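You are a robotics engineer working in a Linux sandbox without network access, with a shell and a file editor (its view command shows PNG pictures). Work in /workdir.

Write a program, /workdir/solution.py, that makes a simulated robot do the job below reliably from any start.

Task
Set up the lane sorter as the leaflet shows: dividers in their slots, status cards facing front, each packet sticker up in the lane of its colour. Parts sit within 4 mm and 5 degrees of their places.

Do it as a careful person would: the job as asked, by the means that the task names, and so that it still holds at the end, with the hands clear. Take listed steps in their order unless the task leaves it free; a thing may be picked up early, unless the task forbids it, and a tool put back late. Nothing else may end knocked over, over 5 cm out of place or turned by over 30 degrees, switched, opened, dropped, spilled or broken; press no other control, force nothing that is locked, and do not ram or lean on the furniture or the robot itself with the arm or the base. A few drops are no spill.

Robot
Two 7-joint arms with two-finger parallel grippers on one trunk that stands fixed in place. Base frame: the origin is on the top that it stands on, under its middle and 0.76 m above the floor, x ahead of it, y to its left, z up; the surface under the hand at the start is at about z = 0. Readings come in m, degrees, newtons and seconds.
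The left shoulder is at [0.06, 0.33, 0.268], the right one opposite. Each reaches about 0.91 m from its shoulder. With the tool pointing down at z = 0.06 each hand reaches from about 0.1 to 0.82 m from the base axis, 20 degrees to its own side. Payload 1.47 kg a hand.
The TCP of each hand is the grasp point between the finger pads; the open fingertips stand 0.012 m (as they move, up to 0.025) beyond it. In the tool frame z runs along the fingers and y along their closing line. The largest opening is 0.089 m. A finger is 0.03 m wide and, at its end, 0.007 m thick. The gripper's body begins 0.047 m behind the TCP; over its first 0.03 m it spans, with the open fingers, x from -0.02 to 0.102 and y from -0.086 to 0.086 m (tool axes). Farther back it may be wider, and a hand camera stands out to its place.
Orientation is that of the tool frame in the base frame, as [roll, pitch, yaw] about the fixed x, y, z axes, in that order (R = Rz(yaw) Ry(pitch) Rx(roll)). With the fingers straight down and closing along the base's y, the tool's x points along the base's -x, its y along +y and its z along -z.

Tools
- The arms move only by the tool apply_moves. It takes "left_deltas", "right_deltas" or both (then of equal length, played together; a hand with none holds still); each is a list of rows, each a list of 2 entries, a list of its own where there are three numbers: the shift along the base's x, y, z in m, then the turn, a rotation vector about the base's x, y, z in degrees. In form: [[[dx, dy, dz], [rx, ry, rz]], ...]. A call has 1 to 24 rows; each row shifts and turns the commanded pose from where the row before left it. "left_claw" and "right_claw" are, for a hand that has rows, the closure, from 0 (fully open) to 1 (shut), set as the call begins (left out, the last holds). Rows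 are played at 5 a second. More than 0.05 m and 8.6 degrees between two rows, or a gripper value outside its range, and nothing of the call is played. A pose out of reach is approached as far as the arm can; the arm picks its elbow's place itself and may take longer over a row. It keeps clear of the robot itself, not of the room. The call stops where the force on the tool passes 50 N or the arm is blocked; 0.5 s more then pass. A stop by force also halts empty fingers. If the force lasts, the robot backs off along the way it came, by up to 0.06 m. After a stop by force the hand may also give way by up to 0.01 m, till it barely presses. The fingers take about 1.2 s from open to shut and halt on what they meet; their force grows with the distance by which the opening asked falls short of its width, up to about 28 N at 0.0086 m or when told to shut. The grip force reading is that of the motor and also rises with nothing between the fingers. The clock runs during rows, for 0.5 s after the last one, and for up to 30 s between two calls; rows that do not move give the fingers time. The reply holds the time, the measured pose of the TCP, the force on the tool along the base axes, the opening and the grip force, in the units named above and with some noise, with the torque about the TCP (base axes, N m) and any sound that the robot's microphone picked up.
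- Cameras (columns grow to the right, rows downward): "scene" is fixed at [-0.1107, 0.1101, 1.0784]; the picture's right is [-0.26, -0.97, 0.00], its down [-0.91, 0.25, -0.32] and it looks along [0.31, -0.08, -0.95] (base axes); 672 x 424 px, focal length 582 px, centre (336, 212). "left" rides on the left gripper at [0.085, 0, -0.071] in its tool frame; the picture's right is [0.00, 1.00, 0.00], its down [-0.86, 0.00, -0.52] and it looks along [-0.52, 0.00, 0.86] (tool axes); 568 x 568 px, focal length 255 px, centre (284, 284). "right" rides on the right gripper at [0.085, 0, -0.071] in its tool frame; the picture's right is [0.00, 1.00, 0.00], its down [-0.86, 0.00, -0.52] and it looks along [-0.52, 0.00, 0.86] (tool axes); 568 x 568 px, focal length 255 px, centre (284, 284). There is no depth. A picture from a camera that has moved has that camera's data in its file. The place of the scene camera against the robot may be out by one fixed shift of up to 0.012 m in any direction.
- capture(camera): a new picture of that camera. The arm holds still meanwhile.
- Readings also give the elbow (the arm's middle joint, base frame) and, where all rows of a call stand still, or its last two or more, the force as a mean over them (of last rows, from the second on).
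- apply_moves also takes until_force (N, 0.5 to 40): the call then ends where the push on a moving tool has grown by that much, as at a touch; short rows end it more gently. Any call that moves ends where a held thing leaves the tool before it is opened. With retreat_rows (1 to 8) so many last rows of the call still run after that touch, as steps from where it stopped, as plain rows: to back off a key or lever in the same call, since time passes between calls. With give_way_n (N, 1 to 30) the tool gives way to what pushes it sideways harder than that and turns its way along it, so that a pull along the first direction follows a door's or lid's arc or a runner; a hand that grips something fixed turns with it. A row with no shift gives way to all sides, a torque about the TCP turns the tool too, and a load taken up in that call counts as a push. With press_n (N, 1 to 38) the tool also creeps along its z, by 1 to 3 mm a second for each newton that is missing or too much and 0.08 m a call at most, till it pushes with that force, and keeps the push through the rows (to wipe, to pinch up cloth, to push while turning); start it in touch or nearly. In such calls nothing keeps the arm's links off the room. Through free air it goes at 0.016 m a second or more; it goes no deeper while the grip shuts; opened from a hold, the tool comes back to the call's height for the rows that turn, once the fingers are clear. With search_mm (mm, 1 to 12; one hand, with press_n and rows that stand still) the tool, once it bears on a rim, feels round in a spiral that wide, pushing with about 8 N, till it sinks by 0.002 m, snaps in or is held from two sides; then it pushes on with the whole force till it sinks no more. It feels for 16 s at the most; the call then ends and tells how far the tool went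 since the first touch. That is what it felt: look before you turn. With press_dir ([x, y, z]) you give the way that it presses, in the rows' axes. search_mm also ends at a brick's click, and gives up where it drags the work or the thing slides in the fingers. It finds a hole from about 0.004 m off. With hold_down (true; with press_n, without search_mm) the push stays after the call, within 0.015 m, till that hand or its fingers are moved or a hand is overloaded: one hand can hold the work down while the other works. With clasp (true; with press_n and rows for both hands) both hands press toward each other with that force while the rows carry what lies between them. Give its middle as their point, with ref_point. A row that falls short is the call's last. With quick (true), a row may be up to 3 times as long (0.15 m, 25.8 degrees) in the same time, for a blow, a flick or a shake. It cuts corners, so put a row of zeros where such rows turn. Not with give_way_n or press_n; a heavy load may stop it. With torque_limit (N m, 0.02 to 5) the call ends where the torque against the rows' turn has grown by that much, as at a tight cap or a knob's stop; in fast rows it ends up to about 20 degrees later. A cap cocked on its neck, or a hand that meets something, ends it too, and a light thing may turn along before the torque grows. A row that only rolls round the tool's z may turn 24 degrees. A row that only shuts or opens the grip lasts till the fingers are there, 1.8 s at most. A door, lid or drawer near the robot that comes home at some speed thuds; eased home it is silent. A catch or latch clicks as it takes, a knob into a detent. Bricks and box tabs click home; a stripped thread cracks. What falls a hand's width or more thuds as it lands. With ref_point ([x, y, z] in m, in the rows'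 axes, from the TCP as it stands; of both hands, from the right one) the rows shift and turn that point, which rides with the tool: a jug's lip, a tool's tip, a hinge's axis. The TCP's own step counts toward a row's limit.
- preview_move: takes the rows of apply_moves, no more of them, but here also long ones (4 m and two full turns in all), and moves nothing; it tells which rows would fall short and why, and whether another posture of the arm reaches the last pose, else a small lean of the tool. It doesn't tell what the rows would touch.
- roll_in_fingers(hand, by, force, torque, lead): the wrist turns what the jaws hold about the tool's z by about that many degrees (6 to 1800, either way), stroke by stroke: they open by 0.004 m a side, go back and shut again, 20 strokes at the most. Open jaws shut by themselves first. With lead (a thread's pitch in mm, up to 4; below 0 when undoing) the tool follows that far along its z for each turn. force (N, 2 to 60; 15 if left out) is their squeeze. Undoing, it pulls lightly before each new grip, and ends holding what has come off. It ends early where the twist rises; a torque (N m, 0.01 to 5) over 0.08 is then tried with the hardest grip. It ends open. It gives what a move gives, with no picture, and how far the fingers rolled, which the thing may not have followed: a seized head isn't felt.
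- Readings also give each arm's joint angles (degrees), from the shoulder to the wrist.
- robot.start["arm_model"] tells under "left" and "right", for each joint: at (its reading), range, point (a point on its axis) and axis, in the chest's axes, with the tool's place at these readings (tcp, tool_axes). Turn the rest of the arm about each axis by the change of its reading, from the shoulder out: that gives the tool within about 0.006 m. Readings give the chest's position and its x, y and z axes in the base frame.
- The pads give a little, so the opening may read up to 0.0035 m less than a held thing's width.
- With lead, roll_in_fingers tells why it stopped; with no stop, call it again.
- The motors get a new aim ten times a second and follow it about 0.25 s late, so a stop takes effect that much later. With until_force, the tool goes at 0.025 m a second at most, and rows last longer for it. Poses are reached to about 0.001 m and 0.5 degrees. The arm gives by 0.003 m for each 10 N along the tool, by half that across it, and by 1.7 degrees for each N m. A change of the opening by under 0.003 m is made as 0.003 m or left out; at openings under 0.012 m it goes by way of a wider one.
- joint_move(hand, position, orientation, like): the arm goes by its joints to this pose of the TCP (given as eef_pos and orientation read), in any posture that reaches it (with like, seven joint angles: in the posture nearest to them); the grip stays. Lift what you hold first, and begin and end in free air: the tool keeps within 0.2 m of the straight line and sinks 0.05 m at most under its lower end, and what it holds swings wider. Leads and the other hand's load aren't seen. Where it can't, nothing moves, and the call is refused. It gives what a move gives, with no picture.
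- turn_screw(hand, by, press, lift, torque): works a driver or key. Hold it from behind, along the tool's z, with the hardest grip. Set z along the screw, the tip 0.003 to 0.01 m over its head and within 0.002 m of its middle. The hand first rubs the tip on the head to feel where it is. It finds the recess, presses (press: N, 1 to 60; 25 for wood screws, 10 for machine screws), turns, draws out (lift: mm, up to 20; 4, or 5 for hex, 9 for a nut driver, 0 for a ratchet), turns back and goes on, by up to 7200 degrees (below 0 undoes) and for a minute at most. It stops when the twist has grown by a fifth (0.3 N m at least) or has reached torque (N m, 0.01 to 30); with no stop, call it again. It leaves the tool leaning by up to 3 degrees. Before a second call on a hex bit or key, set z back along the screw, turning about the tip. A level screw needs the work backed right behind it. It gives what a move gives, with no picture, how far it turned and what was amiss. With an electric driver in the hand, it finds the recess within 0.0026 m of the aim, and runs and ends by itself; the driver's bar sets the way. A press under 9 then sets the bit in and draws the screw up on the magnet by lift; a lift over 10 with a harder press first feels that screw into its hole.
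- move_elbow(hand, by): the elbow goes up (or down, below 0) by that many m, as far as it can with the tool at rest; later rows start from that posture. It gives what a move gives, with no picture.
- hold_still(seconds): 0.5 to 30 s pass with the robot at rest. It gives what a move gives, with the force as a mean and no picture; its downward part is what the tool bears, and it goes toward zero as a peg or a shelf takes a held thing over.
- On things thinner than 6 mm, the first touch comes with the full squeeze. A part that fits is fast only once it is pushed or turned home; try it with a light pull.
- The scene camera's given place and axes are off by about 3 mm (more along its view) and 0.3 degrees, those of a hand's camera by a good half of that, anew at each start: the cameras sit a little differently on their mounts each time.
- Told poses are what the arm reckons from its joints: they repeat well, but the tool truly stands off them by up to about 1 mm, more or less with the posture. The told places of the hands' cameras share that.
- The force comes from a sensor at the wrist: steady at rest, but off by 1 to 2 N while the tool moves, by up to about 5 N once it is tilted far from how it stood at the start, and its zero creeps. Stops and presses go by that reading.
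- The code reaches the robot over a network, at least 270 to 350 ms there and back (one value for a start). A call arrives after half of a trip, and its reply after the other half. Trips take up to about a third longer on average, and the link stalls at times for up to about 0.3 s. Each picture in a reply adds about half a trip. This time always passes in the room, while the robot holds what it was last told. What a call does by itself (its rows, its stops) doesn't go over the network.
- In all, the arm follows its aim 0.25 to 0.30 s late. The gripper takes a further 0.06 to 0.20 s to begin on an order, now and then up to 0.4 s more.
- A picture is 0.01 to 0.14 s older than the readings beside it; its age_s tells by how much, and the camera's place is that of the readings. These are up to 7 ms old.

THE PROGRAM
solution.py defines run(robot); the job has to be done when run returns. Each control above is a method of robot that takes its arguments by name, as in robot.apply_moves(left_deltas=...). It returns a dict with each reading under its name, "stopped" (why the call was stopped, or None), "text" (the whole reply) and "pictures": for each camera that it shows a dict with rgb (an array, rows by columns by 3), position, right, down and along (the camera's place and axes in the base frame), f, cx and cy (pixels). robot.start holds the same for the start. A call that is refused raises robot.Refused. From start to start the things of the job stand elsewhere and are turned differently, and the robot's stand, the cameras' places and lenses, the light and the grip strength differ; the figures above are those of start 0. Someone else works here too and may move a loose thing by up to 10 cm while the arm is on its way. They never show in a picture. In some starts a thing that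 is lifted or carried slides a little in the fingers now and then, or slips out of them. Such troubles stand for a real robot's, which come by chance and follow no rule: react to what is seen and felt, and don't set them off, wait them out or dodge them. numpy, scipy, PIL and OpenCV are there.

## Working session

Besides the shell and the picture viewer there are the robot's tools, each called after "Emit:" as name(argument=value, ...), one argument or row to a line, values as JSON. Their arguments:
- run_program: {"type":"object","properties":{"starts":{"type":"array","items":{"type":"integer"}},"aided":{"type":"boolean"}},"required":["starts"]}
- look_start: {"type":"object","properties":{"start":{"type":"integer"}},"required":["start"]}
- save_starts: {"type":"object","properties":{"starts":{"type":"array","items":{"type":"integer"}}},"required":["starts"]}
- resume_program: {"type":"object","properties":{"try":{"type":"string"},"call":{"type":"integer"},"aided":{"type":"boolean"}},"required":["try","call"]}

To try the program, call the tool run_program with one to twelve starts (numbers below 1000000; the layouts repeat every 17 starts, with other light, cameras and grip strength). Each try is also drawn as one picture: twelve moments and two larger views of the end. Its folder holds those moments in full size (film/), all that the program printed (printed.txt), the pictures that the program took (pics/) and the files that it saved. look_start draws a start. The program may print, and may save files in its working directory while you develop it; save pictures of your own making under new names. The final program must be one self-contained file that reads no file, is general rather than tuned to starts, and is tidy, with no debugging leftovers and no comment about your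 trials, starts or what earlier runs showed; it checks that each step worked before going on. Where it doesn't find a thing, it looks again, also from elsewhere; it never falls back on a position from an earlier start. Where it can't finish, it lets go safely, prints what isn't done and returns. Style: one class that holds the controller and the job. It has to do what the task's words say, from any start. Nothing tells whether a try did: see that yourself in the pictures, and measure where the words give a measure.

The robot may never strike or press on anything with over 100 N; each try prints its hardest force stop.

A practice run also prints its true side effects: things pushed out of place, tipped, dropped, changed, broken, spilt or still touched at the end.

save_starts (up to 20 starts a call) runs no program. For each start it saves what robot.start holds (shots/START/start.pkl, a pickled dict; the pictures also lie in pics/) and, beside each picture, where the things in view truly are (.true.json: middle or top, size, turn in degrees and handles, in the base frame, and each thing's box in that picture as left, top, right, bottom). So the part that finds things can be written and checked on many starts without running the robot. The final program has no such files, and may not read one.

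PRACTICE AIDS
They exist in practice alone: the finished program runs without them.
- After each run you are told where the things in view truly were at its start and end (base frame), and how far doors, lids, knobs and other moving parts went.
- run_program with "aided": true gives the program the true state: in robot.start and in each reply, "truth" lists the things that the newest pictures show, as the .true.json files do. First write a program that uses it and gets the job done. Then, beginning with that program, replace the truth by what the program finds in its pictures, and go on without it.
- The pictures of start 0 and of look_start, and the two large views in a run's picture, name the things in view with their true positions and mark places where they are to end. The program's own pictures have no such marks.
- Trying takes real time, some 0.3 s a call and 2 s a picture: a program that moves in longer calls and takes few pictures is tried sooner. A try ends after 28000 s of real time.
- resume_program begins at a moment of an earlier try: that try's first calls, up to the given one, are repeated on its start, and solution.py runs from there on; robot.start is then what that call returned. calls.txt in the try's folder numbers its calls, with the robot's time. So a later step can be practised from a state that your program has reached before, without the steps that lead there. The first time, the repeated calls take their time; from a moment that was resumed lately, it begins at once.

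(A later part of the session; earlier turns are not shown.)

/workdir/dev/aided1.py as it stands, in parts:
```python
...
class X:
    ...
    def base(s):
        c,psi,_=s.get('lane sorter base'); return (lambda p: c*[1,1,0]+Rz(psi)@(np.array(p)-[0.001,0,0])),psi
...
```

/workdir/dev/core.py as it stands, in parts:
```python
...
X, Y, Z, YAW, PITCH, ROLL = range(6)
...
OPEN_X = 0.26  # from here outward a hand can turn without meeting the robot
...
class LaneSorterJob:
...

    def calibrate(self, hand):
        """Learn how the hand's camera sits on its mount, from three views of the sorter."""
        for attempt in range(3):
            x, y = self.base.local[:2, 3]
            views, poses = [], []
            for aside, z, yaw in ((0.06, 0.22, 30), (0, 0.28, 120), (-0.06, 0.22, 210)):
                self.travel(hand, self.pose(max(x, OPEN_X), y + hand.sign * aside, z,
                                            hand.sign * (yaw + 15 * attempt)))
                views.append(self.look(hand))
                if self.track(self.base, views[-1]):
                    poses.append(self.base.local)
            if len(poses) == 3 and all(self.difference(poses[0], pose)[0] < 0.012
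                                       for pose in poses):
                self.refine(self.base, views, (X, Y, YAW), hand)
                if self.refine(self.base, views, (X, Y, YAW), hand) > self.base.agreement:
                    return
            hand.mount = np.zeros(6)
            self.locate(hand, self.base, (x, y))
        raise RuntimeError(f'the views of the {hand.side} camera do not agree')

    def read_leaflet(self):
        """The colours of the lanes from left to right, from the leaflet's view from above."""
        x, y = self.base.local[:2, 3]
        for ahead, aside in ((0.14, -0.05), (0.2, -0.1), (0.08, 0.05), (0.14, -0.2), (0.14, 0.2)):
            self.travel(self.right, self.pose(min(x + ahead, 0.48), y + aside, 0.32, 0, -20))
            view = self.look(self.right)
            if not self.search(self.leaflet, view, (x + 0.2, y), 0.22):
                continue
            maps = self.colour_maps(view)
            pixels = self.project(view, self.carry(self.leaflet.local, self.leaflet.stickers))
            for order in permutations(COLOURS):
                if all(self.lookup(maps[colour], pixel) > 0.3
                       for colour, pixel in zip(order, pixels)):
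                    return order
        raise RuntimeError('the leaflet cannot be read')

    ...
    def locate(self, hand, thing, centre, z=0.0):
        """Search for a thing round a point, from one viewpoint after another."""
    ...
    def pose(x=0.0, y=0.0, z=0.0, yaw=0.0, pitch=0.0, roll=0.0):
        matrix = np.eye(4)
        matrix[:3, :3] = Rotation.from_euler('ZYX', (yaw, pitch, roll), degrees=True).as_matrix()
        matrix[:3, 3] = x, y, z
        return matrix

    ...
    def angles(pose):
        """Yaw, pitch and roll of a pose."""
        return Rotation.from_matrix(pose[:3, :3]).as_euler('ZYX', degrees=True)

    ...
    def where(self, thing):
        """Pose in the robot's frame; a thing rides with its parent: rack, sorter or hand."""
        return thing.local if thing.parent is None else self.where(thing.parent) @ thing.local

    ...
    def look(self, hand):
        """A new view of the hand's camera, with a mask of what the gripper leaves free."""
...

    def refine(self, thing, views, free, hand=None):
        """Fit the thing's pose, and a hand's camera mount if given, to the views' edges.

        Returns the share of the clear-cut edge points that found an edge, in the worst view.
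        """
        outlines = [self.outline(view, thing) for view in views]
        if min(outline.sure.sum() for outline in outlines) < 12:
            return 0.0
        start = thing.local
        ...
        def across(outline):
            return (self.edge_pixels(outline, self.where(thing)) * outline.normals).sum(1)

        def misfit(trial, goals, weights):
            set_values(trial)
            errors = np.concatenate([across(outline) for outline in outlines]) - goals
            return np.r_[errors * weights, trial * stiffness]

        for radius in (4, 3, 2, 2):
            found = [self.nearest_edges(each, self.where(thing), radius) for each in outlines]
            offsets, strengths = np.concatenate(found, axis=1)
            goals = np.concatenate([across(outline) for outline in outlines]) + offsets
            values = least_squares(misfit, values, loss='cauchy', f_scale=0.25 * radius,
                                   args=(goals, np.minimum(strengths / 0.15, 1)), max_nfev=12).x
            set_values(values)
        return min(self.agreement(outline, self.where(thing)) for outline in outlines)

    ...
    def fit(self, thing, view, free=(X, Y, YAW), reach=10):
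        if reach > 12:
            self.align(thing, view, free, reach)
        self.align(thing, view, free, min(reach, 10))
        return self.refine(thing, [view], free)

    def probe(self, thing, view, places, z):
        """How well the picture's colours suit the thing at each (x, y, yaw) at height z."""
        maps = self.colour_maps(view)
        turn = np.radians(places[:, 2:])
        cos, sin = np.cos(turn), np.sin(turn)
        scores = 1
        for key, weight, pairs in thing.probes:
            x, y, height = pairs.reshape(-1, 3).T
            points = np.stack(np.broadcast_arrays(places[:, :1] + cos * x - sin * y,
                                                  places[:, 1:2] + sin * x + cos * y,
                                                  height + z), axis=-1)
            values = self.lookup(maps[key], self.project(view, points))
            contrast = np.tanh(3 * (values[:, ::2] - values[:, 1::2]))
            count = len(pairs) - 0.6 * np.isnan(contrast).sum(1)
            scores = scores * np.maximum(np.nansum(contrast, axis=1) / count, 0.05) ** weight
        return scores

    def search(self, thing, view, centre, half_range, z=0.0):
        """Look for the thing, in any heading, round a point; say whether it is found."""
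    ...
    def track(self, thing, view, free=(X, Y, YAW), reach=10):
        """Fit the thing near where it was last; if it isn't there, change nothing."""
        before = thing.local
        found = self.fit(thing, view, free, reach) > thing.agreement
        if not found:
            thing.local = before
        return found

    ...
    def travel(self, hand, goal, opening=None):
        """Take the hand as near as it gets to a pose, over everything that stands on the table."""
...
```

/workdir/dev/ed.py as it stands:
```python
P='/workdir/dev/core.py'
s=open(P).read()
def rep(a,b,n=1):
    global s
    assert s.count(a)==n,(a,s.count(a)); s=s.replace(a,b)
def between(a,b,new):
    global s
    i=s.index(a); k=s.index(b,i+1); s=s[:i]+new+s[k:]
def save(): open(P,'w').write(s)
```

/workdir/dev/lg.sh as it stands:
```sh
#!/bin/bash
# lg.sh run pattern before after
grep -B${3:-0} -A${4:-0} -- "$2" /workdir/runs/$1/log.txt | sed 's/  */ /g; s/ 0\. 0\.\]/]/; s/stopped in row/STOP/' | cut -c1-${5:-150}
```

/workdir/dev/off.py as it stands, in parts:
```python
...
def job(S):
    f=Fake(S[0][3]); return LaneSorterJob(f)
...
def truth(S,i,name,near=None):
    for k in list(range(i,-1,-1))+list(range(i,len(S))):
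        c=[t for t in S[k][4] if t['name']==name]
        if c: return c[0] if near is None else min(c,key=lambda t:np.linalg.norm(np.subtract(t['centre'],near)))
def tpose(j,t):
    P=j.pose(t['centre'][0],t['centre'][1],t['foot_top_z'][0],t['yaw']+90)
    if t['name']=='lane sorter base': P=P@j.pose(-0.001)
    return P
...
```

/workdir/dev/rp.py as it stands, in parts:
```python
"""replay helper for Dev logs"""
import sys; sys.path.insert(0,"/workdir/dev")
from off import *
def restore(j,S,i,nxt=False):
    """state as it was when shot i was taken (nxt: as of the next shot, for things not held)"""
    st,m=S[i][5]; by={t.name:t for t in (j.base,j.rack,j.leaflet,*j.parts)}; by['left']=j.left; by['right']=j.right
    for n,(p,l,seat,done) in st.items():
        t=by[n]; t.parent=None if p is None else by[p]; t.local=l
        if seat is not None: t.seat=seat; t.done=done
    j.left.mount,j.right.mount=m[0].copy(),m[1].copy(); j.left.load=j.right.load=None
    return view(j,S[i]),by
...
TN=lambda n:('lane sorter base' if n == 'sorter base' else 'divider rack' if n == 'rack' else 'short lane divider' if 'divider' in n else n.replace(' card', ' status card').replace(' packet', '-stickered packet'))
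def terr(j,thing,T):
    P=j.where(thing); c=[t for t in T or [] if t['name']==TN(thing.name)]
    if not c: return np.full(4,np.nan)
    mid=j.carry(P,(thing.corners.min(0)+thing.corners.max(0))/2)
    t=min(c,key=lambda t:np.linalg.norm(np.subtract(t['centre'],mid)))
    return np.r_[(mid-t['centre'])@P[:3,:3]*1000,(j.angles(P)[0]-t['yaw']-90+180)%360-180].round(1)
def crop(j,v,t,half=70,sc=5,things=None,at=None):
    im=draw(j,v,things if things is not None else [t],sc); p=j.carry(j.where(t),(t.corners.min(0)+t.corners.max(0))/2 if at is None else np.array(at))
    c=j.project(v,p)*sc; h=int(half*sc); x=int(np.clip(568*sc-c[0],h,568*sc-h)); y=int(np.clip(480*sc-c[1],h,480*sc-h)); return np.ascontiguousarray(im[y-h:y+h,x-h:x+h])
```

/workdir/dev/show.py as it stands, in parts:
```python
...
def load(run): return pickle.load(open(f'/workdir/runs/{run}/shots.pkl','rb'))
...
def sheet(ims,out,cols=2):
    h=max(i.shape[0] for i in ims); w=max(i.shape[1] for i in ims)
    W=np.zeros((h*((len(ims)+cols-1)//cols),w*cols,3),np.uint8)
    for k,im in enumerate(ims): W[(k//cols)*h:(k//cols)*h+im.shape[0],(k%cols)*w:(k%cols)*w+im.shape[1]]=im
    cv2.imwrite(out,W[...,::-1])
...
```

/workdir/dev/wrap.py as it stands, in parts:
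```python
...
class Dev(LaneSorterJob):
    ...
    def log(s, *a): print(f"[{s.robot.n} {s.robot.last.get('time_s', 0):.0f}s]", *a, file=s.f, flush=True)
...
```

```bash
cd /workdir/dev; cat > /tmp/e1.py <<'E'
import sys; sys.path.insert(0,'/workdir/dev')
from ed import *
between("    def calibrate(self, hand):","    def read_leaflet(self):",'''    def calibrate(self, hand):
        """Learn how the hand's camera sits on its mount, from three views of the sorter."""
        for attempt in range(3):
            x, y = self.base.local[:2, 3]
            views = []
            for aside, z, yaw in ((0.06, 0.22, 30), (0, 0.28, 120), (-0.06, 0.22, 210)):
                self.travel(hand, self.pose(max(x, OPEN_X), y + hand.sign * aside, z,
                                            hand.sign * (yaw + 15 * attempt)))
                views.append(self.look(hand))
            if self.fit_mount(hand, views):
                return
            self.locate(hand, self.base, (x, y))
        raise RuntimeError(f'the views of the {hand.side} camera do not agree')

''')
rep('''    def probe(self, thing, view, places, z):''','''    def fit_mount(self, hand, views):
        """Fit a camera's mount and the sorter's pose together; say whether all views agree."""
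        before = self.base.local
        for depth in (0, 6, -6):
            hand.mount = np.array([0, 0, depth, 0, 0, 0], float)
            places = []
            for view in views:
                self.base.local = before
                self.fit(self.base, view, reach=12)
                places.append(self.base.local[:2, 3])
            self.base.local = self.pose(*np.mean(places, 0), 0, self.angles(self.base.local)[0])
            self.refine(self.base, views, (X, Y, YAW), hand, radii=(9, 7, 5, 4))
            if self.refine(self.base, views, (X, Y, YAW), hand) > 0.75:
                return True
        self.base.local, hand.mount = before, np.zeros(6)
        return False

    def probe(self, thing, view, places, z):''')
rep("def refine(self, thing, views, free, hand=None):","def refine(self, thing, views, free, hand=None, radii=(4, 3, 2, 2)):")
rep("for radius in (4, 3, 2, 2):","for radius in radii:")
save()
E
python /tmp/e1.py
cat > /tmp/v3.py <<'E'
import sys; sys.path.insert(0,'/workdir/dev')
from rp import *
import glob,re,copy
from multiprocessing import Pool
def pert(s,m):
    s=list(s); p=dict(s[2]); R=np.array([p['right'],p['down'],p['along']],float).T
    p['position']=np.array(p['position'])+R@m[:3]/1000
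    R=R@Rotation.from_euler('ZYX',m[3:],degrees=True).as_matrix()
    p['right'],p['down'],p['along']=R.T; s[2]=p; return s
def one(r):
    rng=np.random.default_rng(abs(hash(r))%1000); S=load(r); j=job(S); out=[]
    L=[i for i,s in enumerate(S) if s[1]=='left'][:3]
    for k in range(3):
        m=rng.normal(size=6)*(2,2,3.5,.25,.25,.25)
        j=job(S); sc=[]
        ok=j.search(j.base,view(j,pert(S[0],m)),(0.29,0),0.24)
        if not ok: out.append(f'{r} SEARCH FAIL {m}'); continue
        a=j.refine(j.base,[view(j,pert(S[0],m))],(X,Y,YAW))
        t=time.time()
        ok=j.fit_mount(j.right,[view(j,pert(S[i],m)) for i in (1,2,3)]); t=time.time()-t; e=terr(j,j.base,S[3][4]); mr=j.right.mount+m*(1,1,1,1,1,1)
        m2=rng.normal(size=6)*(2,2,3.5,.25,.25,.25)
        ok2=j.fit_mount(j.left,[view(j,pert(S[i],m2)) for i in L])
        out.append(f'{r} a{a:.2f} {ok} {ok2} t{t:.1f} {m[:3].round(0)} {m2[:3].round(0)} {mr[:3].round(1)} {e[:2]} {terr(j,j.base,S[3][4])[:2]}')
    return out
if __name__=='__main__':
    R=[p.split('/')[-2] for p in sorted(glob.glob('/workdir/runs/01[023]*/shots.pkl'))]
    for o in Pool(4).map(one,R): print(*o,sep='\n')
E
nproc; OMP_NUM_THREADS=1 python /tmp/v3.py
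```

```text
2
010_start0 a1.00 True True t1.1 [ 1.  1. -0.] [-0.  3.  5.] [-1.9 -1.9 -1.9] [-0.8 -0.2] [-0.1 -0.8]
010_start0 a0.63 True True t1.7 [1. 2. 6.] [-6. -1.  1.] [-1.9 -1.8 -2. ] [-0.8 -0.3] [-0.1 -0.9]
010_start0 a0.67 True True t1.2 [ 0. -3.  0.] [-2. -4.  3.] [-1.9 -1.9 -2. ] [-0.8 -0.2] [-0.1 -0.8]
010_start13 a0.66 True True t1.2 [-5.  1. -7.] [ 0.  0. -4.] [-0.8  0.5  2.7] [1.5 0.6] [0.6 0.8]
010_start13 a0.73 True True t1.4 [ 1. -1. -5.] [ 1. -0. -4.] [-0.7  0.4  2.6] [1.5 0.6] [0.6 0.8]
010_start13 a1.00 True True t1.3 [ 1. -2.  1.] [ 1. -1. -2.] [-0.6  0.3  2.6] [1.5 0.5] [0.6 0.8]
010_start2 a0.96 True True t1.0 [ 0. -1. -1.] [-1.  2.  1.] [-0.9  0.4  1.8] [0.3 0. ] [ 0.2 -0.2]
010_start2 a0.99 True True t1.6 [-1. -2.  2.] [ 0. -2.  3.] [-0.9  0.4  1.8] [0.3 0. ] [ 0.2 -0.2]
010_start2 a0.98 True True t1.0 [-2.  2.  7.] [2. 0. 4.] [-0.9  0.5  1.8] [0.3 0. ] [ 0.2 -0.2]
010_start8 a0.59 True True t1.1 [ 1. -0.  6.] [-1. -1. -2.] [-1.2  1.3 -1.3] [-0.4  0.3] [-0.6 -0.1]
010_start8 a0.60 False True t1.9 [  2.  -1. -10.] [ 2. -1. -3.] [  2.1  -1.1 -10. ] [-12.   0.] [-0.6 -0.1]
010_start8 a0.72 True True t2.3 [-1. -1. -7.] [ 0. -1.  4.] [-1.3  1.3 -1.4] [-0.4  0.3] [-0.6 -0.1]
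012_start17 a0.99 True True t1.4 [ 3.  2. -1.] [ 1. -1. -3.] [-2.1  1.6  0.7] [ 0.2 -0.5] [-0.  -0.6]
012_start17 a1.00 True True t1.0 [-2. -2.  1.] [-2. -1.  0.] [-2.2  1.6  0.7] [ 0.2 -0.5] [-0.  -0.6]
012_start17 a1.00 True True t0.5 [2. 3. 0.] [-4.  1.  4.] [-2.1  1.6  0.7] [ 0.2 -0.5] [-0.  -0.6]
012_start19 a1.00 True True t0.6 [ 1.  1. -0.] [-1. -3. -8.] [-2.3 -0.6 -2.9] [0.  0.3] [-0.1  0.5]
012_start19 a0.75 True True t1.1 [ 1. -2. -5.] [ 0. -2. -8.] [-2.3 -0.7 -2.9] [0.  0.3] [-0.1  0.5]
012_start19 a0.89 True True t1.3 [ 0.  1. -2.] [ 2. -2. -3.] [-2.3 -0.6 -3. ] [0.  0.3] [-0.1  0.5]
012_start26 a0.77 True True t1.1 [-1.  2. -2.] [-1. -0.  3.] [-1.6 -0.3  1.1] [-0.3  0.1] [-0.9  0.8]
012_start26 a0.76 True True t1.6 [ 2.  3. -1.] [-0.  0. -1.] [-1.7 -0.3  1.1] [-0.3  0.1] [-0.9  0.8]
012_start26 a0.99 True True t0.5 [ 0. -0.  2.] [1. 2. 1.] [-1.6 -0.3  1.1] [-0.3  0.1] [-0.9  0.8]
012_start30 a1.00 True True t0.9 [-1.  1.  0.] [-1.  2.  4.] [-2.7  0.7  1.9] [-0.1 -0.7] [-0.1 -0.5]
012_start30 a0.77 True True t1.1 [-1. -0. -1.] [-1. -3. -1.] [-2.8  0.7  1.9] [-0.1 -0.7] [-0.1 -0.5]
012_start30 a0.66 True True t0.5 [ 0. -1.  8.] [-4.  0.  1.] [-2.7  0.8  1.9] [-0.1 -0.7] [-0.1 -0.5]
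013_start20 a1.00 True True t1.2 [ 1.  2. -0.] [ 1. -1. -0.] [-0.7  4.3  0.5] [ 0.1 -0.5] [ 0.3 -0.5]
013_start20 a0.99 True True t1.0 [ 5. -2. -3.] [-0. -1. -6.] [-0.7  4.3  0.5] [ 0.1 -0.5] [ 0.3 -0.5]
013_start20 a0.65 True True t1.0 [-0. -1.  6.] [0. 0. 6.] [-0.7  4.3  0.5] [ 0.1 -0.5] [ 0.3 -0.5]
013_start23 a0.58 True True t0.8 [-1. -0.  6.] [-1.  0. -6.] [-0.5 -1.2  0.5] [1.  0.1] [ 0.7 -0.4]
013_start23 a0.53 True True t1.1 [ 1.  1. -5.] [-1. -2. -2.] [-0.4 -1.2  0.5] [1.  0.2] [ 0.7 -0.4]
013_start23 a1.00 True True t1.0 [ 3. -4. -0.] [-1.  0. -5.] [-0.5 -1.3  0.5] [1.  0.2] [ 0.7 -0.4]
013_start34 a1.00 True True t1.7 [-0.  0.  2.] [-2. -1.  1.] [-2.  -0.6  0.1] [ 0.2 -0.1] [ 0.7 -0.7]
013_start34 a1.00 True True t1.0 [ 0. -1. -0.] [-1. -0.  6.] [-2.  -0.6  0.1] [ 0.2 -0.1] [ 0.7 -0.8]
013_start34 a0.61 True True t1.2 [ 2. -1. -4.] [-2.  1. -5.] [-2.  -0.6  0.1] [ 0.2 -0.1] [ 0.7 -0.7]
013_start43 a0.98 True True t1.0 [-4.  0. -1.] [2. 0. 0.] [1.1 0.7 0.5] [ 0.6 -0.2] [ 0.1 -0.7]
013_start43 a0.87 True True t1.0 [ 0. -0. -3.] [-3. -4.  1.] [1.1 0.8 0.5] [ 0.6 -0.2] [ 0.1 -0.7]
013_start43 a0.58 True True t0.4 [ 2.  3. -3.] [-4. -1. -4.] [1.1 0.8 0.5] [ 0.6 -0.2] [ 0.1 -0.7]
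013_start47 a0.53 True True t0.5 [0. 1. 7.] [-3. -1.  4.] [-1.9  0.8 -2.5] [ 0.6 -0.3] [ 0.  -0.3]
013_start47 a0.76 True True t0.5 [-0. -2. -7.] [-2.  1. -5.] [-2.   0.8 -2.5] [ 0.6 -0.2] [ 0.  -0.3]
013_start47 a0.77 True True t0.5 [2. 0. 3.] [ 3.  3. -1.] [-1.9  0.8 -2.5] [ 0.5 -0.3] [ 0.  -0.3]
```

```bash
cd /workdir; dev/lg.sh 013_start47 "did not get" 14 34 190 | head -60
```

```text
[167 228s] fit #27 yellow card 0.76 d [-0.2 0. -0. -0. 0.1 -0. ] err [-0.1 0.7 -0. ] 0.2
[168 230s] go l [315. 292. 72. 90. -0. 0.] off [ 0. 0. -0.1] gap 1.9 F [-0.1 0.8 0.1] q [ 60 -43 -62 166 -51 50 -45] ez 0.50 [ 1 50] 
[169 231s] go l [315. 292. 107. 90.] off [-0.2 0.1 0.2] gap 1.9 F [ 0.1 0.8 -0.2] q [ 58 -49 -54 165 -46 60 -46] ez 0.48 [-1 52] 
[169 231s] > place left yellow card
[171 233s] go l [315. 292. 220. 91. -0. 0.] off [ 0.3 -0.1 -0.1] gap 1.9 F [ 0.3 1. -0.4] q [ 59 -58 -39 152 -33 81 -48] ez 0.46 [-2 54] 
[172 238s] go l [260. -82. 220. -81.] off [ 1.3 0.5 -0.2] gap 1.9 F [ 0.4 0.9 -0.1] q [ 158 -34 -82 118 -35 71 -170] ez 0.52 [22 34] 
[173 240s] go l [163. -82. 220. -81.] off [-0.3 -0.2 -0.6] gap 1.9 F [ 0. 1. -0.2] q [ 158 -32 -72 125 -32 69 -159] ez 0.53 [20 33] 
[175 241s] fit #28 sorter base 1.00 d [ 0.4 -0.7 0. 0. 0. 0. ] err [ 0.2 -0.6 -0.5] 0.0
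[176 241s] PREVIEW left hand would fall short: row 1 (row 1: joint 1 at its end (1 is at the shoulder); short by 0.011 m and 0.0 degrees; another posture of the arm reaches the last pose)
[177 241s] PREVIEW left hand would fall short: row 6, 7 (row 6: joint 1 at its end (1 is at the shoulder); short by 0.01 m and 55.0 degrees; another posture of the arm reaches the last pose)
[178 243s] go l [ 138. -143. 220. -81.] off [ 4.2 10.1 1. ] gap 1.9 F [ 0.1 0.7 -0.2] q [ 176 -15 -90 117 -17 64 -168] ez 0.55 [13 28] 
[178 243s] > change_posture left
[179 245s] go l [ 142. -133. 300. -81.] off [-0.1 0.2 -0.5] gap 1.9 F [ 0.2 0.7 -0.7] q [ 168 -15 -80 107 -15 77 -169] ez 0.55 [13 29] 
[181 246s] go l [ 138. -143. 220. -81.] off [ 1.2 3.7 18.3] gap 1.9 F [ 0.2 0.9 -0.3] q [ 176 -15 -89 114 -17 66 -168] ez 0.55 [13 28] 
[181 246s] ! place the hand did not get where it should
[181 246s] > put_back left
[182 246s] PREVIEW left hand would fall short: row 1 (row 1: joint 1 at its end (1 is at the shoulder); short by 0.059 m and 1.0 degrees; another posture of the arm reaches the last pose)
[183 248s] go l [ 260. -139. 238. -81. -0. 0.] off [-58.8 -0.6 1.7] gap 1.9 F [ 0. 0.8 -0.1] q [ 175 -28 -90 110 -30 71 -165] ez 0.53 [20 28] 
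[183 248s] > change_posture left
[184 249s] go l [ 201. -140. 300. -81. -1. 0.] off [ 0.7 -0.2 0. ] gap 1.9 F [ 0.3 0.5 -0.1] q [ 174 -27 -86 102 -27 80 -167] ez 0.53 [19 29] 
[186 251s] go l [ 260. -139. 238. -81. -0. 0.] off [-11.4 0.1 14.6] gap 1.9 F [ 0.3 0.9 -0.3] q [ 175 -35 -90 105 -37 77 -166] ez 0.51 [23 29] 
[187 256s] go l [315. 292. 220. 90.] off [-0.5 -0.1 -0.3] gap 1.9 F [ 0.1 0.5 -0.2] q [ 62 -61 -40 152 -35 83 -46] ez 0.45 [-2 55] 
[188 258s] go l [315. 292. 132. 90.] off [-0.2 0. 0.5] gap 1.9 F [-0.2 0.4 0. ] q [ 60 -56 -52 162 -45 68 -45] ez 0.46 [-1 54] 
[189 262s] go l [315. 292. 66. 90. 0. -0.] off [ 0.3 -0.2 5.8] gap 1.9 F [-0.1 0.4 0.6] q [ 63 -47 -65 166 -55 54 -42] ez 0.48 [ 1 52] STOP 14 (left hand): the force on the tool changed by a
[190 263s] go l [315. 292. 72. 90.] off [0.1 0.1 0. ] gap 20.0 F [-0.1 0.6 0.1] q [ 63 -47 -65 166 -55 54 -42] ez 0.48 [ 1 52] 
[190 263s] > locate left rack
[192 265s] go l [315. 292. 220. 90.] off [-0.9 -0.7 0.1] gap 20.0 F [0. 0.7 0.1] q [ 62 -61 -41 152 -35 83 -46] ez 0.45 [-2 55] 
[193 268s] go l [341. 360. 340. 20.] off [0.1 0.4 0.1] gap 20.0 F [-0.1 0.8 -0.1] q [ 79 -70 -40 127 -40 111 -115] ez 0.41 [ 4 59] 
[195 269s] > search rack 
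[195 269s] fit #29 rack 0.85 d [-2.1 2.4 0. 2.1 0. 0. ] err [-0.2 0.5 3.9] 0.1
[195 269s] fit #29 rack 0.19 d [21.7 0.8 0. 2.1 0. 0. ] err [75. 0.6 3.9] 0.1
[195 269s] fit #29 rack 0.78 d [-5.8 5.9 0. -1.8 0. 0. ] err [ 0.2 -0.5 3.9] -179.8
[195 269s] fit #29 rack 0.10 d [ 8. -3.6 0. -1.6 0. 0. ] err [-52.3 0.5 3.9] 0.4
[195 269s] fit #29 rack 0.40 d [ 1.1 -2.2 0. -5.8 0. 0. ] err [ 15.6 -14.8 3.9] 90.2
[195 269s] < search True
[197 276s] go l [340. 320. 220. 180.] off [-1.1 0.4 -0.2] gap 20.0 F [0.1 0.5 0. ] q [ 38 -45 -30 151 -22 72 23] ez 0.51 [-6 45] 
[199 277s] fit #30 rack 0.72 d [ 0.9 -0.4 0. 0.1 0. 0. ] err [0.6 0.1 3.9] 0.2
[199 277s] > take_stock yellow card
[199 277s] fit #30 yellow card 0.96 d [-0.7 0.1 0. 0. 0. 0. ] err [ 0.2 -0.4 -0. ] 0.2
[199 277s] fit #30 blue card 0.98 d [-0.7 -0.2 0. -0. 0. 0. ] err [ 0.2 -0.3 -0. ] 0.2
[199 277s] fit #30 green card 0.95 d [-1. 0.6 0. 0.2 0. 0. ] err [-0.1 -0.1 -0. ] 0.4
[199 277s] fit #30 red card 1.00 d [-0.8 0.4 0. 0.1 0. 0. ] err [ 0.1 0.1 -0. ] 0.3
[199 277s] < take_stock True
[199 277s] > pick left yellow card
[201 277s] PREVIEW left hand would fall short: row 3 (row 3: the arm would meet the other arm; short by 0.082 m and 0.0 degrees; another posture of the arm reaches the last pose)
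[201 277s] ! pick it is out of the reach of the left hand
[201 277s] > put_back left
[203 281s] go l [300. 500. 400. 170.] off [-0.6 0.2 0. ] gap 20.0 F [0.3 0.6 0. ] q [ 36 -52 -37 116 -29 106 -8] ez 0.48 [-8 47] 
[203 281s] > pick right yellow card
```

```bash
cd /workdir; dev/lg.sh 013_start47 "pick right yellow card" 0 48 170 | grep -v "fit #" | sed 's/ F \[[^]]*\]//; s/gap [0-9.]* //' | head -48
```

```text
[203 281s] > pick right yellow card
[207 287s] go r [375. 292. 220. -90.] off [-0.7 -4.7 2.4] q [ 56 65 40 21 -36 98 -20] ez 0.36 [19 -7] 
[207 287s] > change_posture right
[208 288s] go r [374. 287. 300. -90. 0. -0.] off [ -1.7 -0.6 -73.3] q [ 56 64 40 21 -36 99 -20] ez 0.36 [18 -7] 
[210 290s] go r [375. 292. 220. -90.] off [-2.2 -4.4 5.1] q [ 56 64 40 21 -36 98 -20] ez 0.36 [19 -7] 
[216 294s] go r [315. 291. 220. -90.] off [-0. -0.8 -0.4] q [ 49 51 41 51 -31 86 -10] ez 0.42 [ 20 -11] 
[217 296s] go r [315. 291. 112. -90.] off [-0.2 0.8 1. ] q [ 46 54 39 65 -33 71 -8] ez 0.41 [ 21 -12] 
[220 301s] go r [315. 291. 72. -90.] off [-0. -0.2 -0.5] q [ 44 57 40 67 -36 67 -6] ez 0.39 [ 22 -11] 
[223 304s] go r [315. 291. 72. -90. -0. 0.] off [ 0. 0. -0.1] q [ 44 57 40 67 -36 67 -6] ez 0.39 [ 22 -11] 
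[224 305s] go r [315. 291. 107. -90.] off [0.2 0.1 0.8] q [ 45 55 40 66 -34 71 -7] ez 0.40 [ 22 -12] 
[224 305s] > place right yellow card
[226 308s] go r [315. 291. 220. -90. -0. 0.] off [ 0.4 -0.3 -1.5] q [ 49 51 41 51 -30 86 -11] ez 0.42 [ 20 -11] 
[227 314s] go r [ 260. -82. 220. -261.] off [0. 1.2 1.5] q [ 16 -34 31 145 18 67 116] ez 0.54 [ -6 -34] 
[228 315s] go r [ 163. -82. 220. -261.] off [-0. -1. 0.] q [ 27 -51 33 152 26 75 123] ez 0.49 [-13 -39] 
[232 319s] go r [ 137. -143. 220. -261.] off [-0.3 0.7 -0.4] q [ 32 -67 26 160 24 85 121] ez 0.43 [-16 -44] 
[233 320s] go r [ 137. -143. 193. -261.] off [-0.3 0.1 0.8] q [ 33 -67 29 164 26 81 121] ez 0.43 [-16 -44] 
[234 324s] go r [ 137. -143. 132. -261.] off [0.1 0.3 5.8] q [ 35 -64 35 172 33 71 121] ez 0.44 [-15 -44] STOP 13 (right hand): the force on the 
[235 325s] go r [ 138. -143. 138. -261.] off [0. 0. 0.] q [ 35 -64 35 172 33 71 121] ez 0.44 [-15 -44] 
[235 325s] > check right yellow card
[237 327s] go r [ 138. -143. 220. -261.] off [-0.7 -0.6 -0.1] q [ 31 -67 27 160 24 85 121] ez 0.43 [-16 -43] 
[238 328s] go r [ 197. -134. 220. -261.] off [1.2 0.4 0. ] q [ 23 -54 25 156 21 76 114] ez 0.48 [-14 -39] 
[240 330s] > is_seated yellow card 
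[240 330s] < is_seated True
[240 330s] < check True
[240 330s] > install blue card
[242 332s] go r [ 260. -133. 220. -261. -0. 0.] off [-0.2 -0.5 0.1] q [ 17 -42 24 151 17 70 109] ez 0.52 [-10 -35] 
[243 335s] go r [ 300. -500. 400. -170.] off [0.6 0.2 0.5] q [ 34 -50 -37 116 -28 106 -10] ez 0.49 [ -8 -46] 
[243 335s] > pick left blue card
[247 339s] go l [475. 292. 220. 270.] off [ 0.3 -0.6 0. ] q [ 26 -10 -19 128 -4 61 99] ez 0.56 [ 6 34] 
[253 343s] go l [415. 291. 220. 270.] off [-0.3 -0.2 -0.2] q [ 27 -23 -19 140 -8 62 104] ez 0.56 [ 0 37] 
[254 345s] go l [415. 291. 112. 270.] off [0.6 0.5 0.1] q [ 26 -11 -21 149 -6 42 101] ez 0.56 [ 5 35] 
[257 349s] go l [415. 291. 72. 270.] off [0.2 0.5 0. ] q [ 27 -5 -21 151 -2 33 98] ez 0.56 [ 9 33] 
[260 353s] go l [416. 292. 72. 271. -0. -0.] off [-0.1 0. -0.1] q [ 27 -5 -21 151 -3 33 99] ez 0.56 [ 9 33] 
[261 354s] go l [416. 292. 107. 270.] off [ 0.2 -0.1 -0.5] q [ 26 -10 -20 150 -5 40 100] ez 0.56 [ 6 34] 
[261 354s] > place left blue card
[263 356s] go l [416. 292. 220. 270. -0. -0.] off [-0.1 0.2 0.4] q [ 27 -22 -19 139 -8 62 103] ez 0.56 [ 0 37] 
[264 362s] go l [260. -26. 220. 99.] off [-0.4 -0.9 0.2] q [ 74 -12 -13 130 -3 61 -18] ez 0.56 [ 6 34] 
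[265 364s] go l [153. -26. 220. 99.] off [ 0.1 -0.6 0.2] q [ 81 -19 -5 137 -2 62 -4] ez 0.56 [ 5 37] 
[269 367s] go l [123. -50. 220. 99.] off [-0.2 0. -0.5] q [ 83 -16 -2 134 -1 61 0] ez 0.56 [ 5 35] 
```

```bash
cd /workdir; dev/lg.sh 013_start47 "ez 0.2" 3 3 170 | grep -v "fit #" | sed 's/ F \[[^]]*\]//; s/gap [0-9.]* //' | head -30; grep -h "did not come to rest" runs/01[23]*/printed.txt; for r in runs/01[023]*; do grep -A12 "> place .* card" $r/log.txt | grep STOP -c; done >/dev/null
```

```text
[442 608s] < search True
[442 608s] > pick right green packet
[446 613s] go r [ 287. -383. 220. -1.] off [ 0.6 -0.8 -0.5] q [ 80 -103 -43 150 -54 124 -124] ez 0.24 [ 4 -62] 
[448 614s] > search blue packet 
--
[448 614s] < search True
[450 618s] go r [ 287. -384. 220. -0.] off [-0.4 -0.5 0. ] q [ 79 -102 -44 150 -53 122 -125] ez 0.24 [ 4 -62] 
[451 620s] go r [ 287. -384. 88. -0.] off [0. 0.3 0.4] q [ 55 -96 -72 166 -74 100 -138] ez 0.25 [ -6 -59] 
[454 624s] go r [ 287. -384. 48. -0.] off [ 0.1 0.4 -0.5] q [ 52 -96 -83 168 -84 97 -140] ez 0.25 [ -8 -59] 
[457 628s] go r [ 287. -383. 48. -0.] off [ 0. -0.1 0.1] q [ 52 -96 -83 168 -84 97 -140] ez 0.25 [ -8 -59] 
[458 629s] go r [ 287. -383. 83. -0.] off [-0.4 0.5 0.3] q [ 54 -97 -73 167 -75 100 -138] ez 0.25 [ -7 -59] 
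[458 629s] > place right green packet
[460 631s] go r [ 287. -383. 220. -0.] off [-0.5 -0.5 1. ] q [ 66 -89 -45 152 -49 109 -135] ez 0.31 [ -2 -61] 
[461 636s] go r [ 260. 57. 220. -171.] off [ 0.1 -0.5 -1.2] q [ 68 -6 -5 125 0 60 54] ez 0.56 [ 7 -31] 
The yellow card did not come to rest in its seat; lifting it again.
The blue card did not come to rest in its seat; lifting it again.
The red card did not come to rest in its seat; lifting it again.
The divider 2 did not come to rest in its seat; lifting it again.
The divider 2 did not come to rest in its seat; lifting it again.
The divider 2 did not come to rest in its seat; lifting it again.
The divider 2 did not come to rest in its seat; lifting it again.
The divider 2 did not come to rest in its seat; lifting it again.
The divider 2 did not come to rest in its seat; lifting it again.
The yellow card did not come to rest in its seat; lifting it again.
The yellow card did not come to rest in its seat; lifting it again.
The yellow card did not come to rest in its seat; lifting it again.
The yellow card did not come to rest in its seat; lifting it again.
The yellow card did not come to rest in its seat; lifting it again.
The yellow card did not come to rest in its seat; lifting it again.
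The yellow card did not come to rest in its seat; lifting it again.
The green card did not come to rest in its seat; lifting it again.
The blue packet did not come to rest in its seat; lifting it again.
The blue packet did not come to rest in its seat; lifting it again.
The blue packet did not come to rest in its seat; lifting it again.
The blue packet did not come to rest in its seat; lifting it again.
The blue packet did not come to rest in its seat; lifting it again.
The blue packet did not come to rest in its seat; lifting it again.
The blue packet did not come to rest in its seat; lifting it again.
The blue packet did not come to rest in its seat; lifting it again.
The blue packet did not come to rest in its seat; lifting it again.
The blue packet did not come to rest in its seat; lifting it again.
The blue packet did not come to rest in its seat; lifting it again.
The blue packet did not come to rest in its seat; lifting it again.
The blue packet did not come to rest in its seat; lifting it again.
The blue packet did not come to rest in its seat; lifting it again.
The blue packet did not come to rest in its seat; lifting it again.
The blue packet did not come to rest in its seat; lifting it again.
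The blue packet did not come to rest in its seat; lifting it again.
The blue packet did not come to rest in its seat; lifting it again.
The red card did not come to rest in its seat; lifting it again.
The yellow card did not come to rest in its seat; lifting it again.
The red card did not come to rest in its seat; lifting it again.
The yellow card did not come to rest in its seat; lifting it again.
The green card did not come to rest in its seat; lifting it again.
The red card did not come to rest in its seat; lifting it again.
```

```bash
cd /workdir; cat > /tmp/v4.py <<'E'
import re,glob,numpy as np
for r in sorted(glob.glob('/workdir/runs/01[23]*')):
    L=open(r+'/log.txt').read().split('\n'); print(r[-11:])
    for i,l in enumerate(L):
        if re.search(r'> place \w+ \w+ card',l):
            pre=[m for m in L[i-12:i] if 'fit #' in m and 'card' in m]
            e=[re.search(r'(\d\.\d\d) d.*err \[(.*?)\] (\S+)',m) for m in pre]
            k=i+1; st=[]; be=[]
            while '> check' not in L[k] and '! place' not in L[k]:
                if 'stopped' in L[k]: st.append(round(float(re.search(r'off \[(.*?)\]',L[k])[1].split()[2])-6))
                if 'fit #' in L[k]: be.append(re.search(r'err \[(.*?)\] (\S+)',L[k]).groups())
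                k+=1
            print('  ',l.split('place')[1][:14].ljust(14),'card',*[f"[{' '.join(x[2].split()[:2])}]" for x in e if x],'base',*[f"[{' '.join(b[0].split()[:2])} {b[1]}]" for b in be],st)
E
python /tmp/v4.py
```

```text
012_start17
    left yellow c card [-2.4 1.6] [-0. 1.6] [-0.4 1.6] base [-0.3 -0.9 0.1] [-0.1 -0.7 0.1] [28, 0]
    left blue car card [-0.2 0.1] [0.2 0.1] [0.5 0.1] base [-0.2 -0.7 0.1] [-0.2 -0.8 0.1] [25, 0]
    left green ca card [-0.5 0.4] [-0.1 0.4] [-0.3 0.4] base [-0.4 -0.9 0.1] [0]
    left red card card [-0.1 0.8] [0.8 0.8] [0.5 0.8] base [0. -0.8 0.1] [-0.1 -0.6 0.1] [26, 0]
012_start19
    left yellow c card [-1.1 1.2] [-0.4 1.2] [-0.3 1.2] base [-0.3 0.6 0.1] [0]
    left blue car card [-1.1 0.7] [-0.5 0.7] [-0.7 0.7] base [-0.3 0.6 0.1] [0]
    left green ca card [-1.2 0.8] [-0.8 0.8] [-0.7 0.8] base [0.1 0.5 0.1] [0]
    left red card card [-1.4 1.7] [-0.8 1.7] [-0.7 1.7] base [-0.2 0.3 0.1] [0]
012_start26
    left yellow c card [-0.6 -2.3] [0.8 -2.3] [1.2 -2.3] base [-0.5 0.5 0.7] [-0.3 0.5 0.7] [-0.4 0.5 0.7] [-0.6 0.4 0.7] [-0.4 0.5 0.7] [-0.6 0.6 0.6] [29, 26, 29, 29, 28, 27]
    left yellow c card [0.6 0.3] [-0.3 -1.8] [1.6 -1.7] [1.1 -1.7] base [-0.4 0.6 0.7] [-0.6 0.5 0.7] [28, 5]
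    left yellow c card [-1.1 1.4] [-1. 1.4] [-0.7 1.4] base [-0.4 0.5 0.7] [5]
    left blue car card [0.6 -0.4] [0.6 -0.4] [0.8 -0.4] base [-0.3 0.7 0.7] [5]
    left green ca card [0.3 -1.1] [0.7 -1.1] [0.9 -1.1] base [-0.7 0.6 0.7] [-0.5 0.6 0.7] [27, 0]
    left red card card [1. -1.1] [1. -1.1] [0.8 -1.1] base [-0.9 0.5 0.7] [0]
012_start30
    left yellow c card [-0.3 0.6] [0. 0.6] [0.1 0.6] base [-0. -0.8 -0.1] []
    left yellow c card [-0.4 0.5] [0.1 0.5] [-0.3 0.5] base [-0.2 -0.9 -0.0] []
    left yellow c card [-0.7 0.8] [0.1 0.8] [0. 0.8] base [0. -0.8 -0.1] []
    left yellow c card [-0.9 0.7] [-0.6 0.7] [-0.8 0.7] base [0.1 -0.9 -0.1] [0]
    left blue car card [0.3 -0.5] [1.2 -0.5] [0.8 -0.5] base [0. -0.7 -0.2] [0]
    left blue car card [1.3 -2.] [-0.3 -2.] [-0.3 -2.] base [0.3 -0.7 -0.1] [-1]
    left green ca card [-0.3 -1.] [-0. -1.] [-0.1 -1.] base [0.5 -0.7 -0.1] [0]
    left red card card [-0.5 -0.5] [0.1 -0.5] [-0.1 -0.5] base [0.1 -0.5 -0.1] [0]
    left red card card [1.8 -1.3] [0.4 -1.3] [0.7 -1.3] base [0.3 -0.5 -0.1] [0.3 -0.6 -0.1] [26, 0]
013_start20
    left yellow c card [-0.6 1.1] [0.3 1.1] [0.3 1.1] base [0. 0.3 -0.3] [0. -0.1 -0.3] [26, 0]
    left blue car card [-0.4 1.] [0.6 1.] [0.3 1.] base [0.1 0.1 -0.3] [0]
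    left green ca card [-0.1 0.9] [0.6 0.9] [0.3 0.9] base [0.7 -0.1 -0.4] [0]
    left red card card [-0.1 1.3] [0.7 1.4] [0.8 1.4] base [0.7 0. -0.3] [3]
013_start23
    left yellow c card [-0.3 0.9] [0.4 0.9] [0.2 0.9] base [0.4 -0.5 -0.1] [0]
    left blue car card [0.2 0.5] [0.1 0.5] [0.3 0.5] base [0.8 -0.6 -0.2] [0]
    left green ca card [-0.1 0.5] [0.3 0.5] [-0.1 0.5] base [0.6 -0.6 -0.1] [0]
    left red card card [-0.3 0.8] [0.2 0.8] [0.5 0.8] base [0.5 -0.7 -0.1] [0.5 -0.8 -0.1] [26, 0]
013_start34
    left yellow c card [-0.7 0.4] [-0.2 0.4] [-0.4 0.4] base [0.8 -0.6 0.3] [0.8 -0.8 0.4] [27, 0]
    left blue car card [-1. 0.8] [-0. 0.8] [-0.3 0.8] base [0.5 -0.9 0.3] [0]
    left green ca card [-0.6 0.3] [-0.2 0.3] [-0.1 0.3] base [0.5 -0.8 0.3] [0]
    left red card card [-0.3 1.] [0.3 1.] [0.1 1.] base [0.3 -1.1 0.3] [4]
013_start43
013_start47
    left yellow c card [-0.6 0.7] [0.1 0.7] [-0.1 0.7] base [0.2 -0.6 0.0] []
    right yellow  card [-0.2 -0.9] [-0. -0.9] [0.2 -0.9] base [0.7 -0.7 -0.0] [0]
    left blue car card [0.1 -0.5] [-0.1 -0.5] [0.5 -0.5] base [0.5 -0.2 -0.1] [0]
    left green ca card [0.2 -0.8] [0.6 -0.8] [0.4 -0.8] base [0.4 -0. -0.1] [0.4 -0.3 -0.1] [27, 0]
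    left red card card [-0.3 -0.5] [-0.1 -0.5] [0.2 -0.5] base [0.3 -0.2 -0.1] [0.4 -0.2 -0.1] [27, 0]
```

```bash
cd /workdir; cat > /tmp/v5.py <<'E'
import sys; sys.path.insert(0,'/workdir/dev')
from rp import *
import glob,re
def rel(runs,kind):
  R=[]
  for r in runs:
    S=load(r); j=job(S); L=open(f'/workdir/runs/{r}/log.txt').read().split('\n'); o=[]
    for i,l in enumerate(L):
        m=re.search(r'> place (\w+) (.*)',l)
        if not m or kind not in m[2]: continue
        k=i+1; sh=None; st=[]
        while '> check' not in L[k] and '! place' not in L[k]:
            if sh is None and 'fit #' in L[k]: sh=int(re.search(r'#(\d+)',L[k])[1])
            if 'stopped' in L[k]: st.append(round(float(re.search(r'off \[(.*?)\]',L[k])[1].split()[2])-6))
            k+=1
        if sh is None or not st: continue
        v,by=restore(j,S,sh); p=by[m[2].strip()]; h=by[m[1]]; j.track(j.base,v); T=S[sh][4]
        tb=[t for t in T if t['name']=='lane sorter base'][0]; B=tpose(j,tb); B[2,3]=0
        e=terr(j,p,T); ew=j.where(p)[:3,:3]@e[:3]
        eb=((j.base.local@p.seat)[:3,3]-(B@p.seat)[:3,3])*1000
        d=(ew-eb)@h.local[:3,:3]
        o.append(f'({d[0]:.1f} {d[1]:.1f} z{d[2]:.0f} {e[3]-terr(j,j.base,T)[3]:.1f}|{st[0]})'); R.append((*d,st[0]))
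    print(r[-11:],*o)
  R=np.array(R); print(np.nanmedian(R,0),np.nanstd(R,0))
if __name__=='__main__':
    runs=[p.split('/')[-2] for p in sorted(glob.glob(f'/workdir/runs/{sys.argv[1]}*/shots.pkl'))]
    for k in sys.argv[2:]: rel(runs,k)
E
cp /tmp/v5.py dev/rel.py; python dev/rel.py '01[23]' card divider
```

```text
012_start17 (3.1 -0.4 z-0 -0.1|28) (1.4 0.3 z-0 -0.1|25) (1.3 -0.4 z0 0.0|0) (1.5 1.1 z-0 -0.1|26)
012_start19 (0.5 -0.4 z-1 -0.1|0) (0.7 0.2 z-0 0.1|0) (-0.1 0.3 z-0 -0.1|0) (0.6 0.7 z-0 0.1|0)
012_start26 (3.6 1.4 z-0 -0.8|29) (3.7 2.2 z0 -0.9|28) (0.6 1.4 z5 -1.0|5) (1.7 0.0 z5 -1.0|5) (1.8 -0.4 z0 -1.1|27) (2.2 -1.5 z-0 -0.9|0)
012_start30 (1.4 0.5 z0 -0.1|0) (-0.6 -0.8 z0 0.1|0) (1.6 -0.5 z-0 0.1|-1) (-0.2 -0.1 z0 -0.1|0) (-0.1 0.5 z-0 0.0|0) (1.0 -0.2 z-0 0.0|26)
013_start20 (1.5 1.0 z0 -0.1|26) (1.5 0.6 z-0 0.6|0) (2.1 0.6 z0 0.6|0) (2.1 -0.8 z3 0.0|3)
013_start23 (1.8 0.6 z-0 0.2|0) (1.3 0.5 z-0 0.0|0) (1.4 0.2 z-0 -0.2|0) (1.6 -0.1 z0 0.1|26)
013_start34 (1.1 -0.5 z0 -0.2|27) (1.1 -0.7 z-0 0.0|0) (1.1 0.3 z1 -0.7|0) (1.2 1.0 z4 -0.3|4)
013_start43
013_start47 (-0.1 -0.2 z-0 -0.1|0) (0.6 -0.1 z0 0.2|0) (0.8 -0.3 z-0 0.3|27) (0.3 0.2 z0 -0.1|27)
[ 1.32  0.2  -0.05  0.  ] [ 0.96  0.72  1.47 12.42]
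012_start17 (0.1 -0.6 z-0 -0.2|0) (-0.1 -0.3 z0 0.1|0) (-0.5 -1.0 z-0 0.1|0)
012_start19 (-0.0 0.7 z0 0.0|0) (-0.5 1.0 z-0 -0.2|-1) (-0.3 0.2 z0 0.0|0) (-18.0 -0.1 z4 -179.7|53)
012_start26 (0.0 -0.5 z-0 -1.0|-1) (0.7 -0.8 z0 -1.0|-1) (1.5 -0.1 z6 -0.1|6)
012_start30 (-0.7 0.3 z-1 0.1|-1) (-0.6 0.8 z-0 -0.3|0) (-1.2 0.3 z-0 -0.1|0)
013_start20 (-0.5 -1.1 z-0 -0.1|0) (-0.4 -0.7 z-0 0.7|0) (0.4 -0.6 z0 0.7|-1)
013_start23 (-0.4 -0.4 z-0 0.1|-1) (-0.4 -1.1 z-0 0.2|-1) (-0.2 -0.1 z-0 0.0|0)
013_start34 (1.3 -1.2 z0 0.1|0) (0.9 -0.8 z0 0.0|0) (-0.7 -0.8 z1 -0.7|0)
013_start43
013_start47 (-0.5 0.1 z0 0.2|0) (-0.4 -0.3 z-0 -0.1|-1) (-0.8 0.4 z0 0.0|0)
[-0.39 -0.35 -0.1   0.  ] [ 3.57  0.61  1.49 10.49]
```

```bash
cd /workdir; cat > /tmp/v6.py <<'E'
import sys; sys.path.insert(0,'/workdir/dev')
from rp import *
import re
ims=[]
for r,n in (('012_start17','yellow card'),('012_start26','yellow card'),('013_start20','red card'),('013_start23','green card')):
    S=load(r); j=job(S); L=open(f'/workdir/runs/{r}/log.txt').read().split('\n')
    i=[i for i,l in enumerate(L) if f'> pick left {n}' in l][0]
    sh=[int(re.search(r'#(\d+)',l)[1]) for l in L[i:i+20] if 'fit #' in l and n in l][:3]
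    for s in (sh[0],sh[1]):
        v,by=restore(j,S,s); c=by[n]; t=truth(S,s,TN(n)); c.parent=None; c.local=tpose(j,t)
        ims.append(tag(cv2.resize(crop(j,v,c,60 if s==sh[0] else 110,4),(400,400)),f'{r} {s}'))
sheet(ims,'/workdir/view/a.png',4)
E
python /tmp/v6.py
```

```text
(no output)
```

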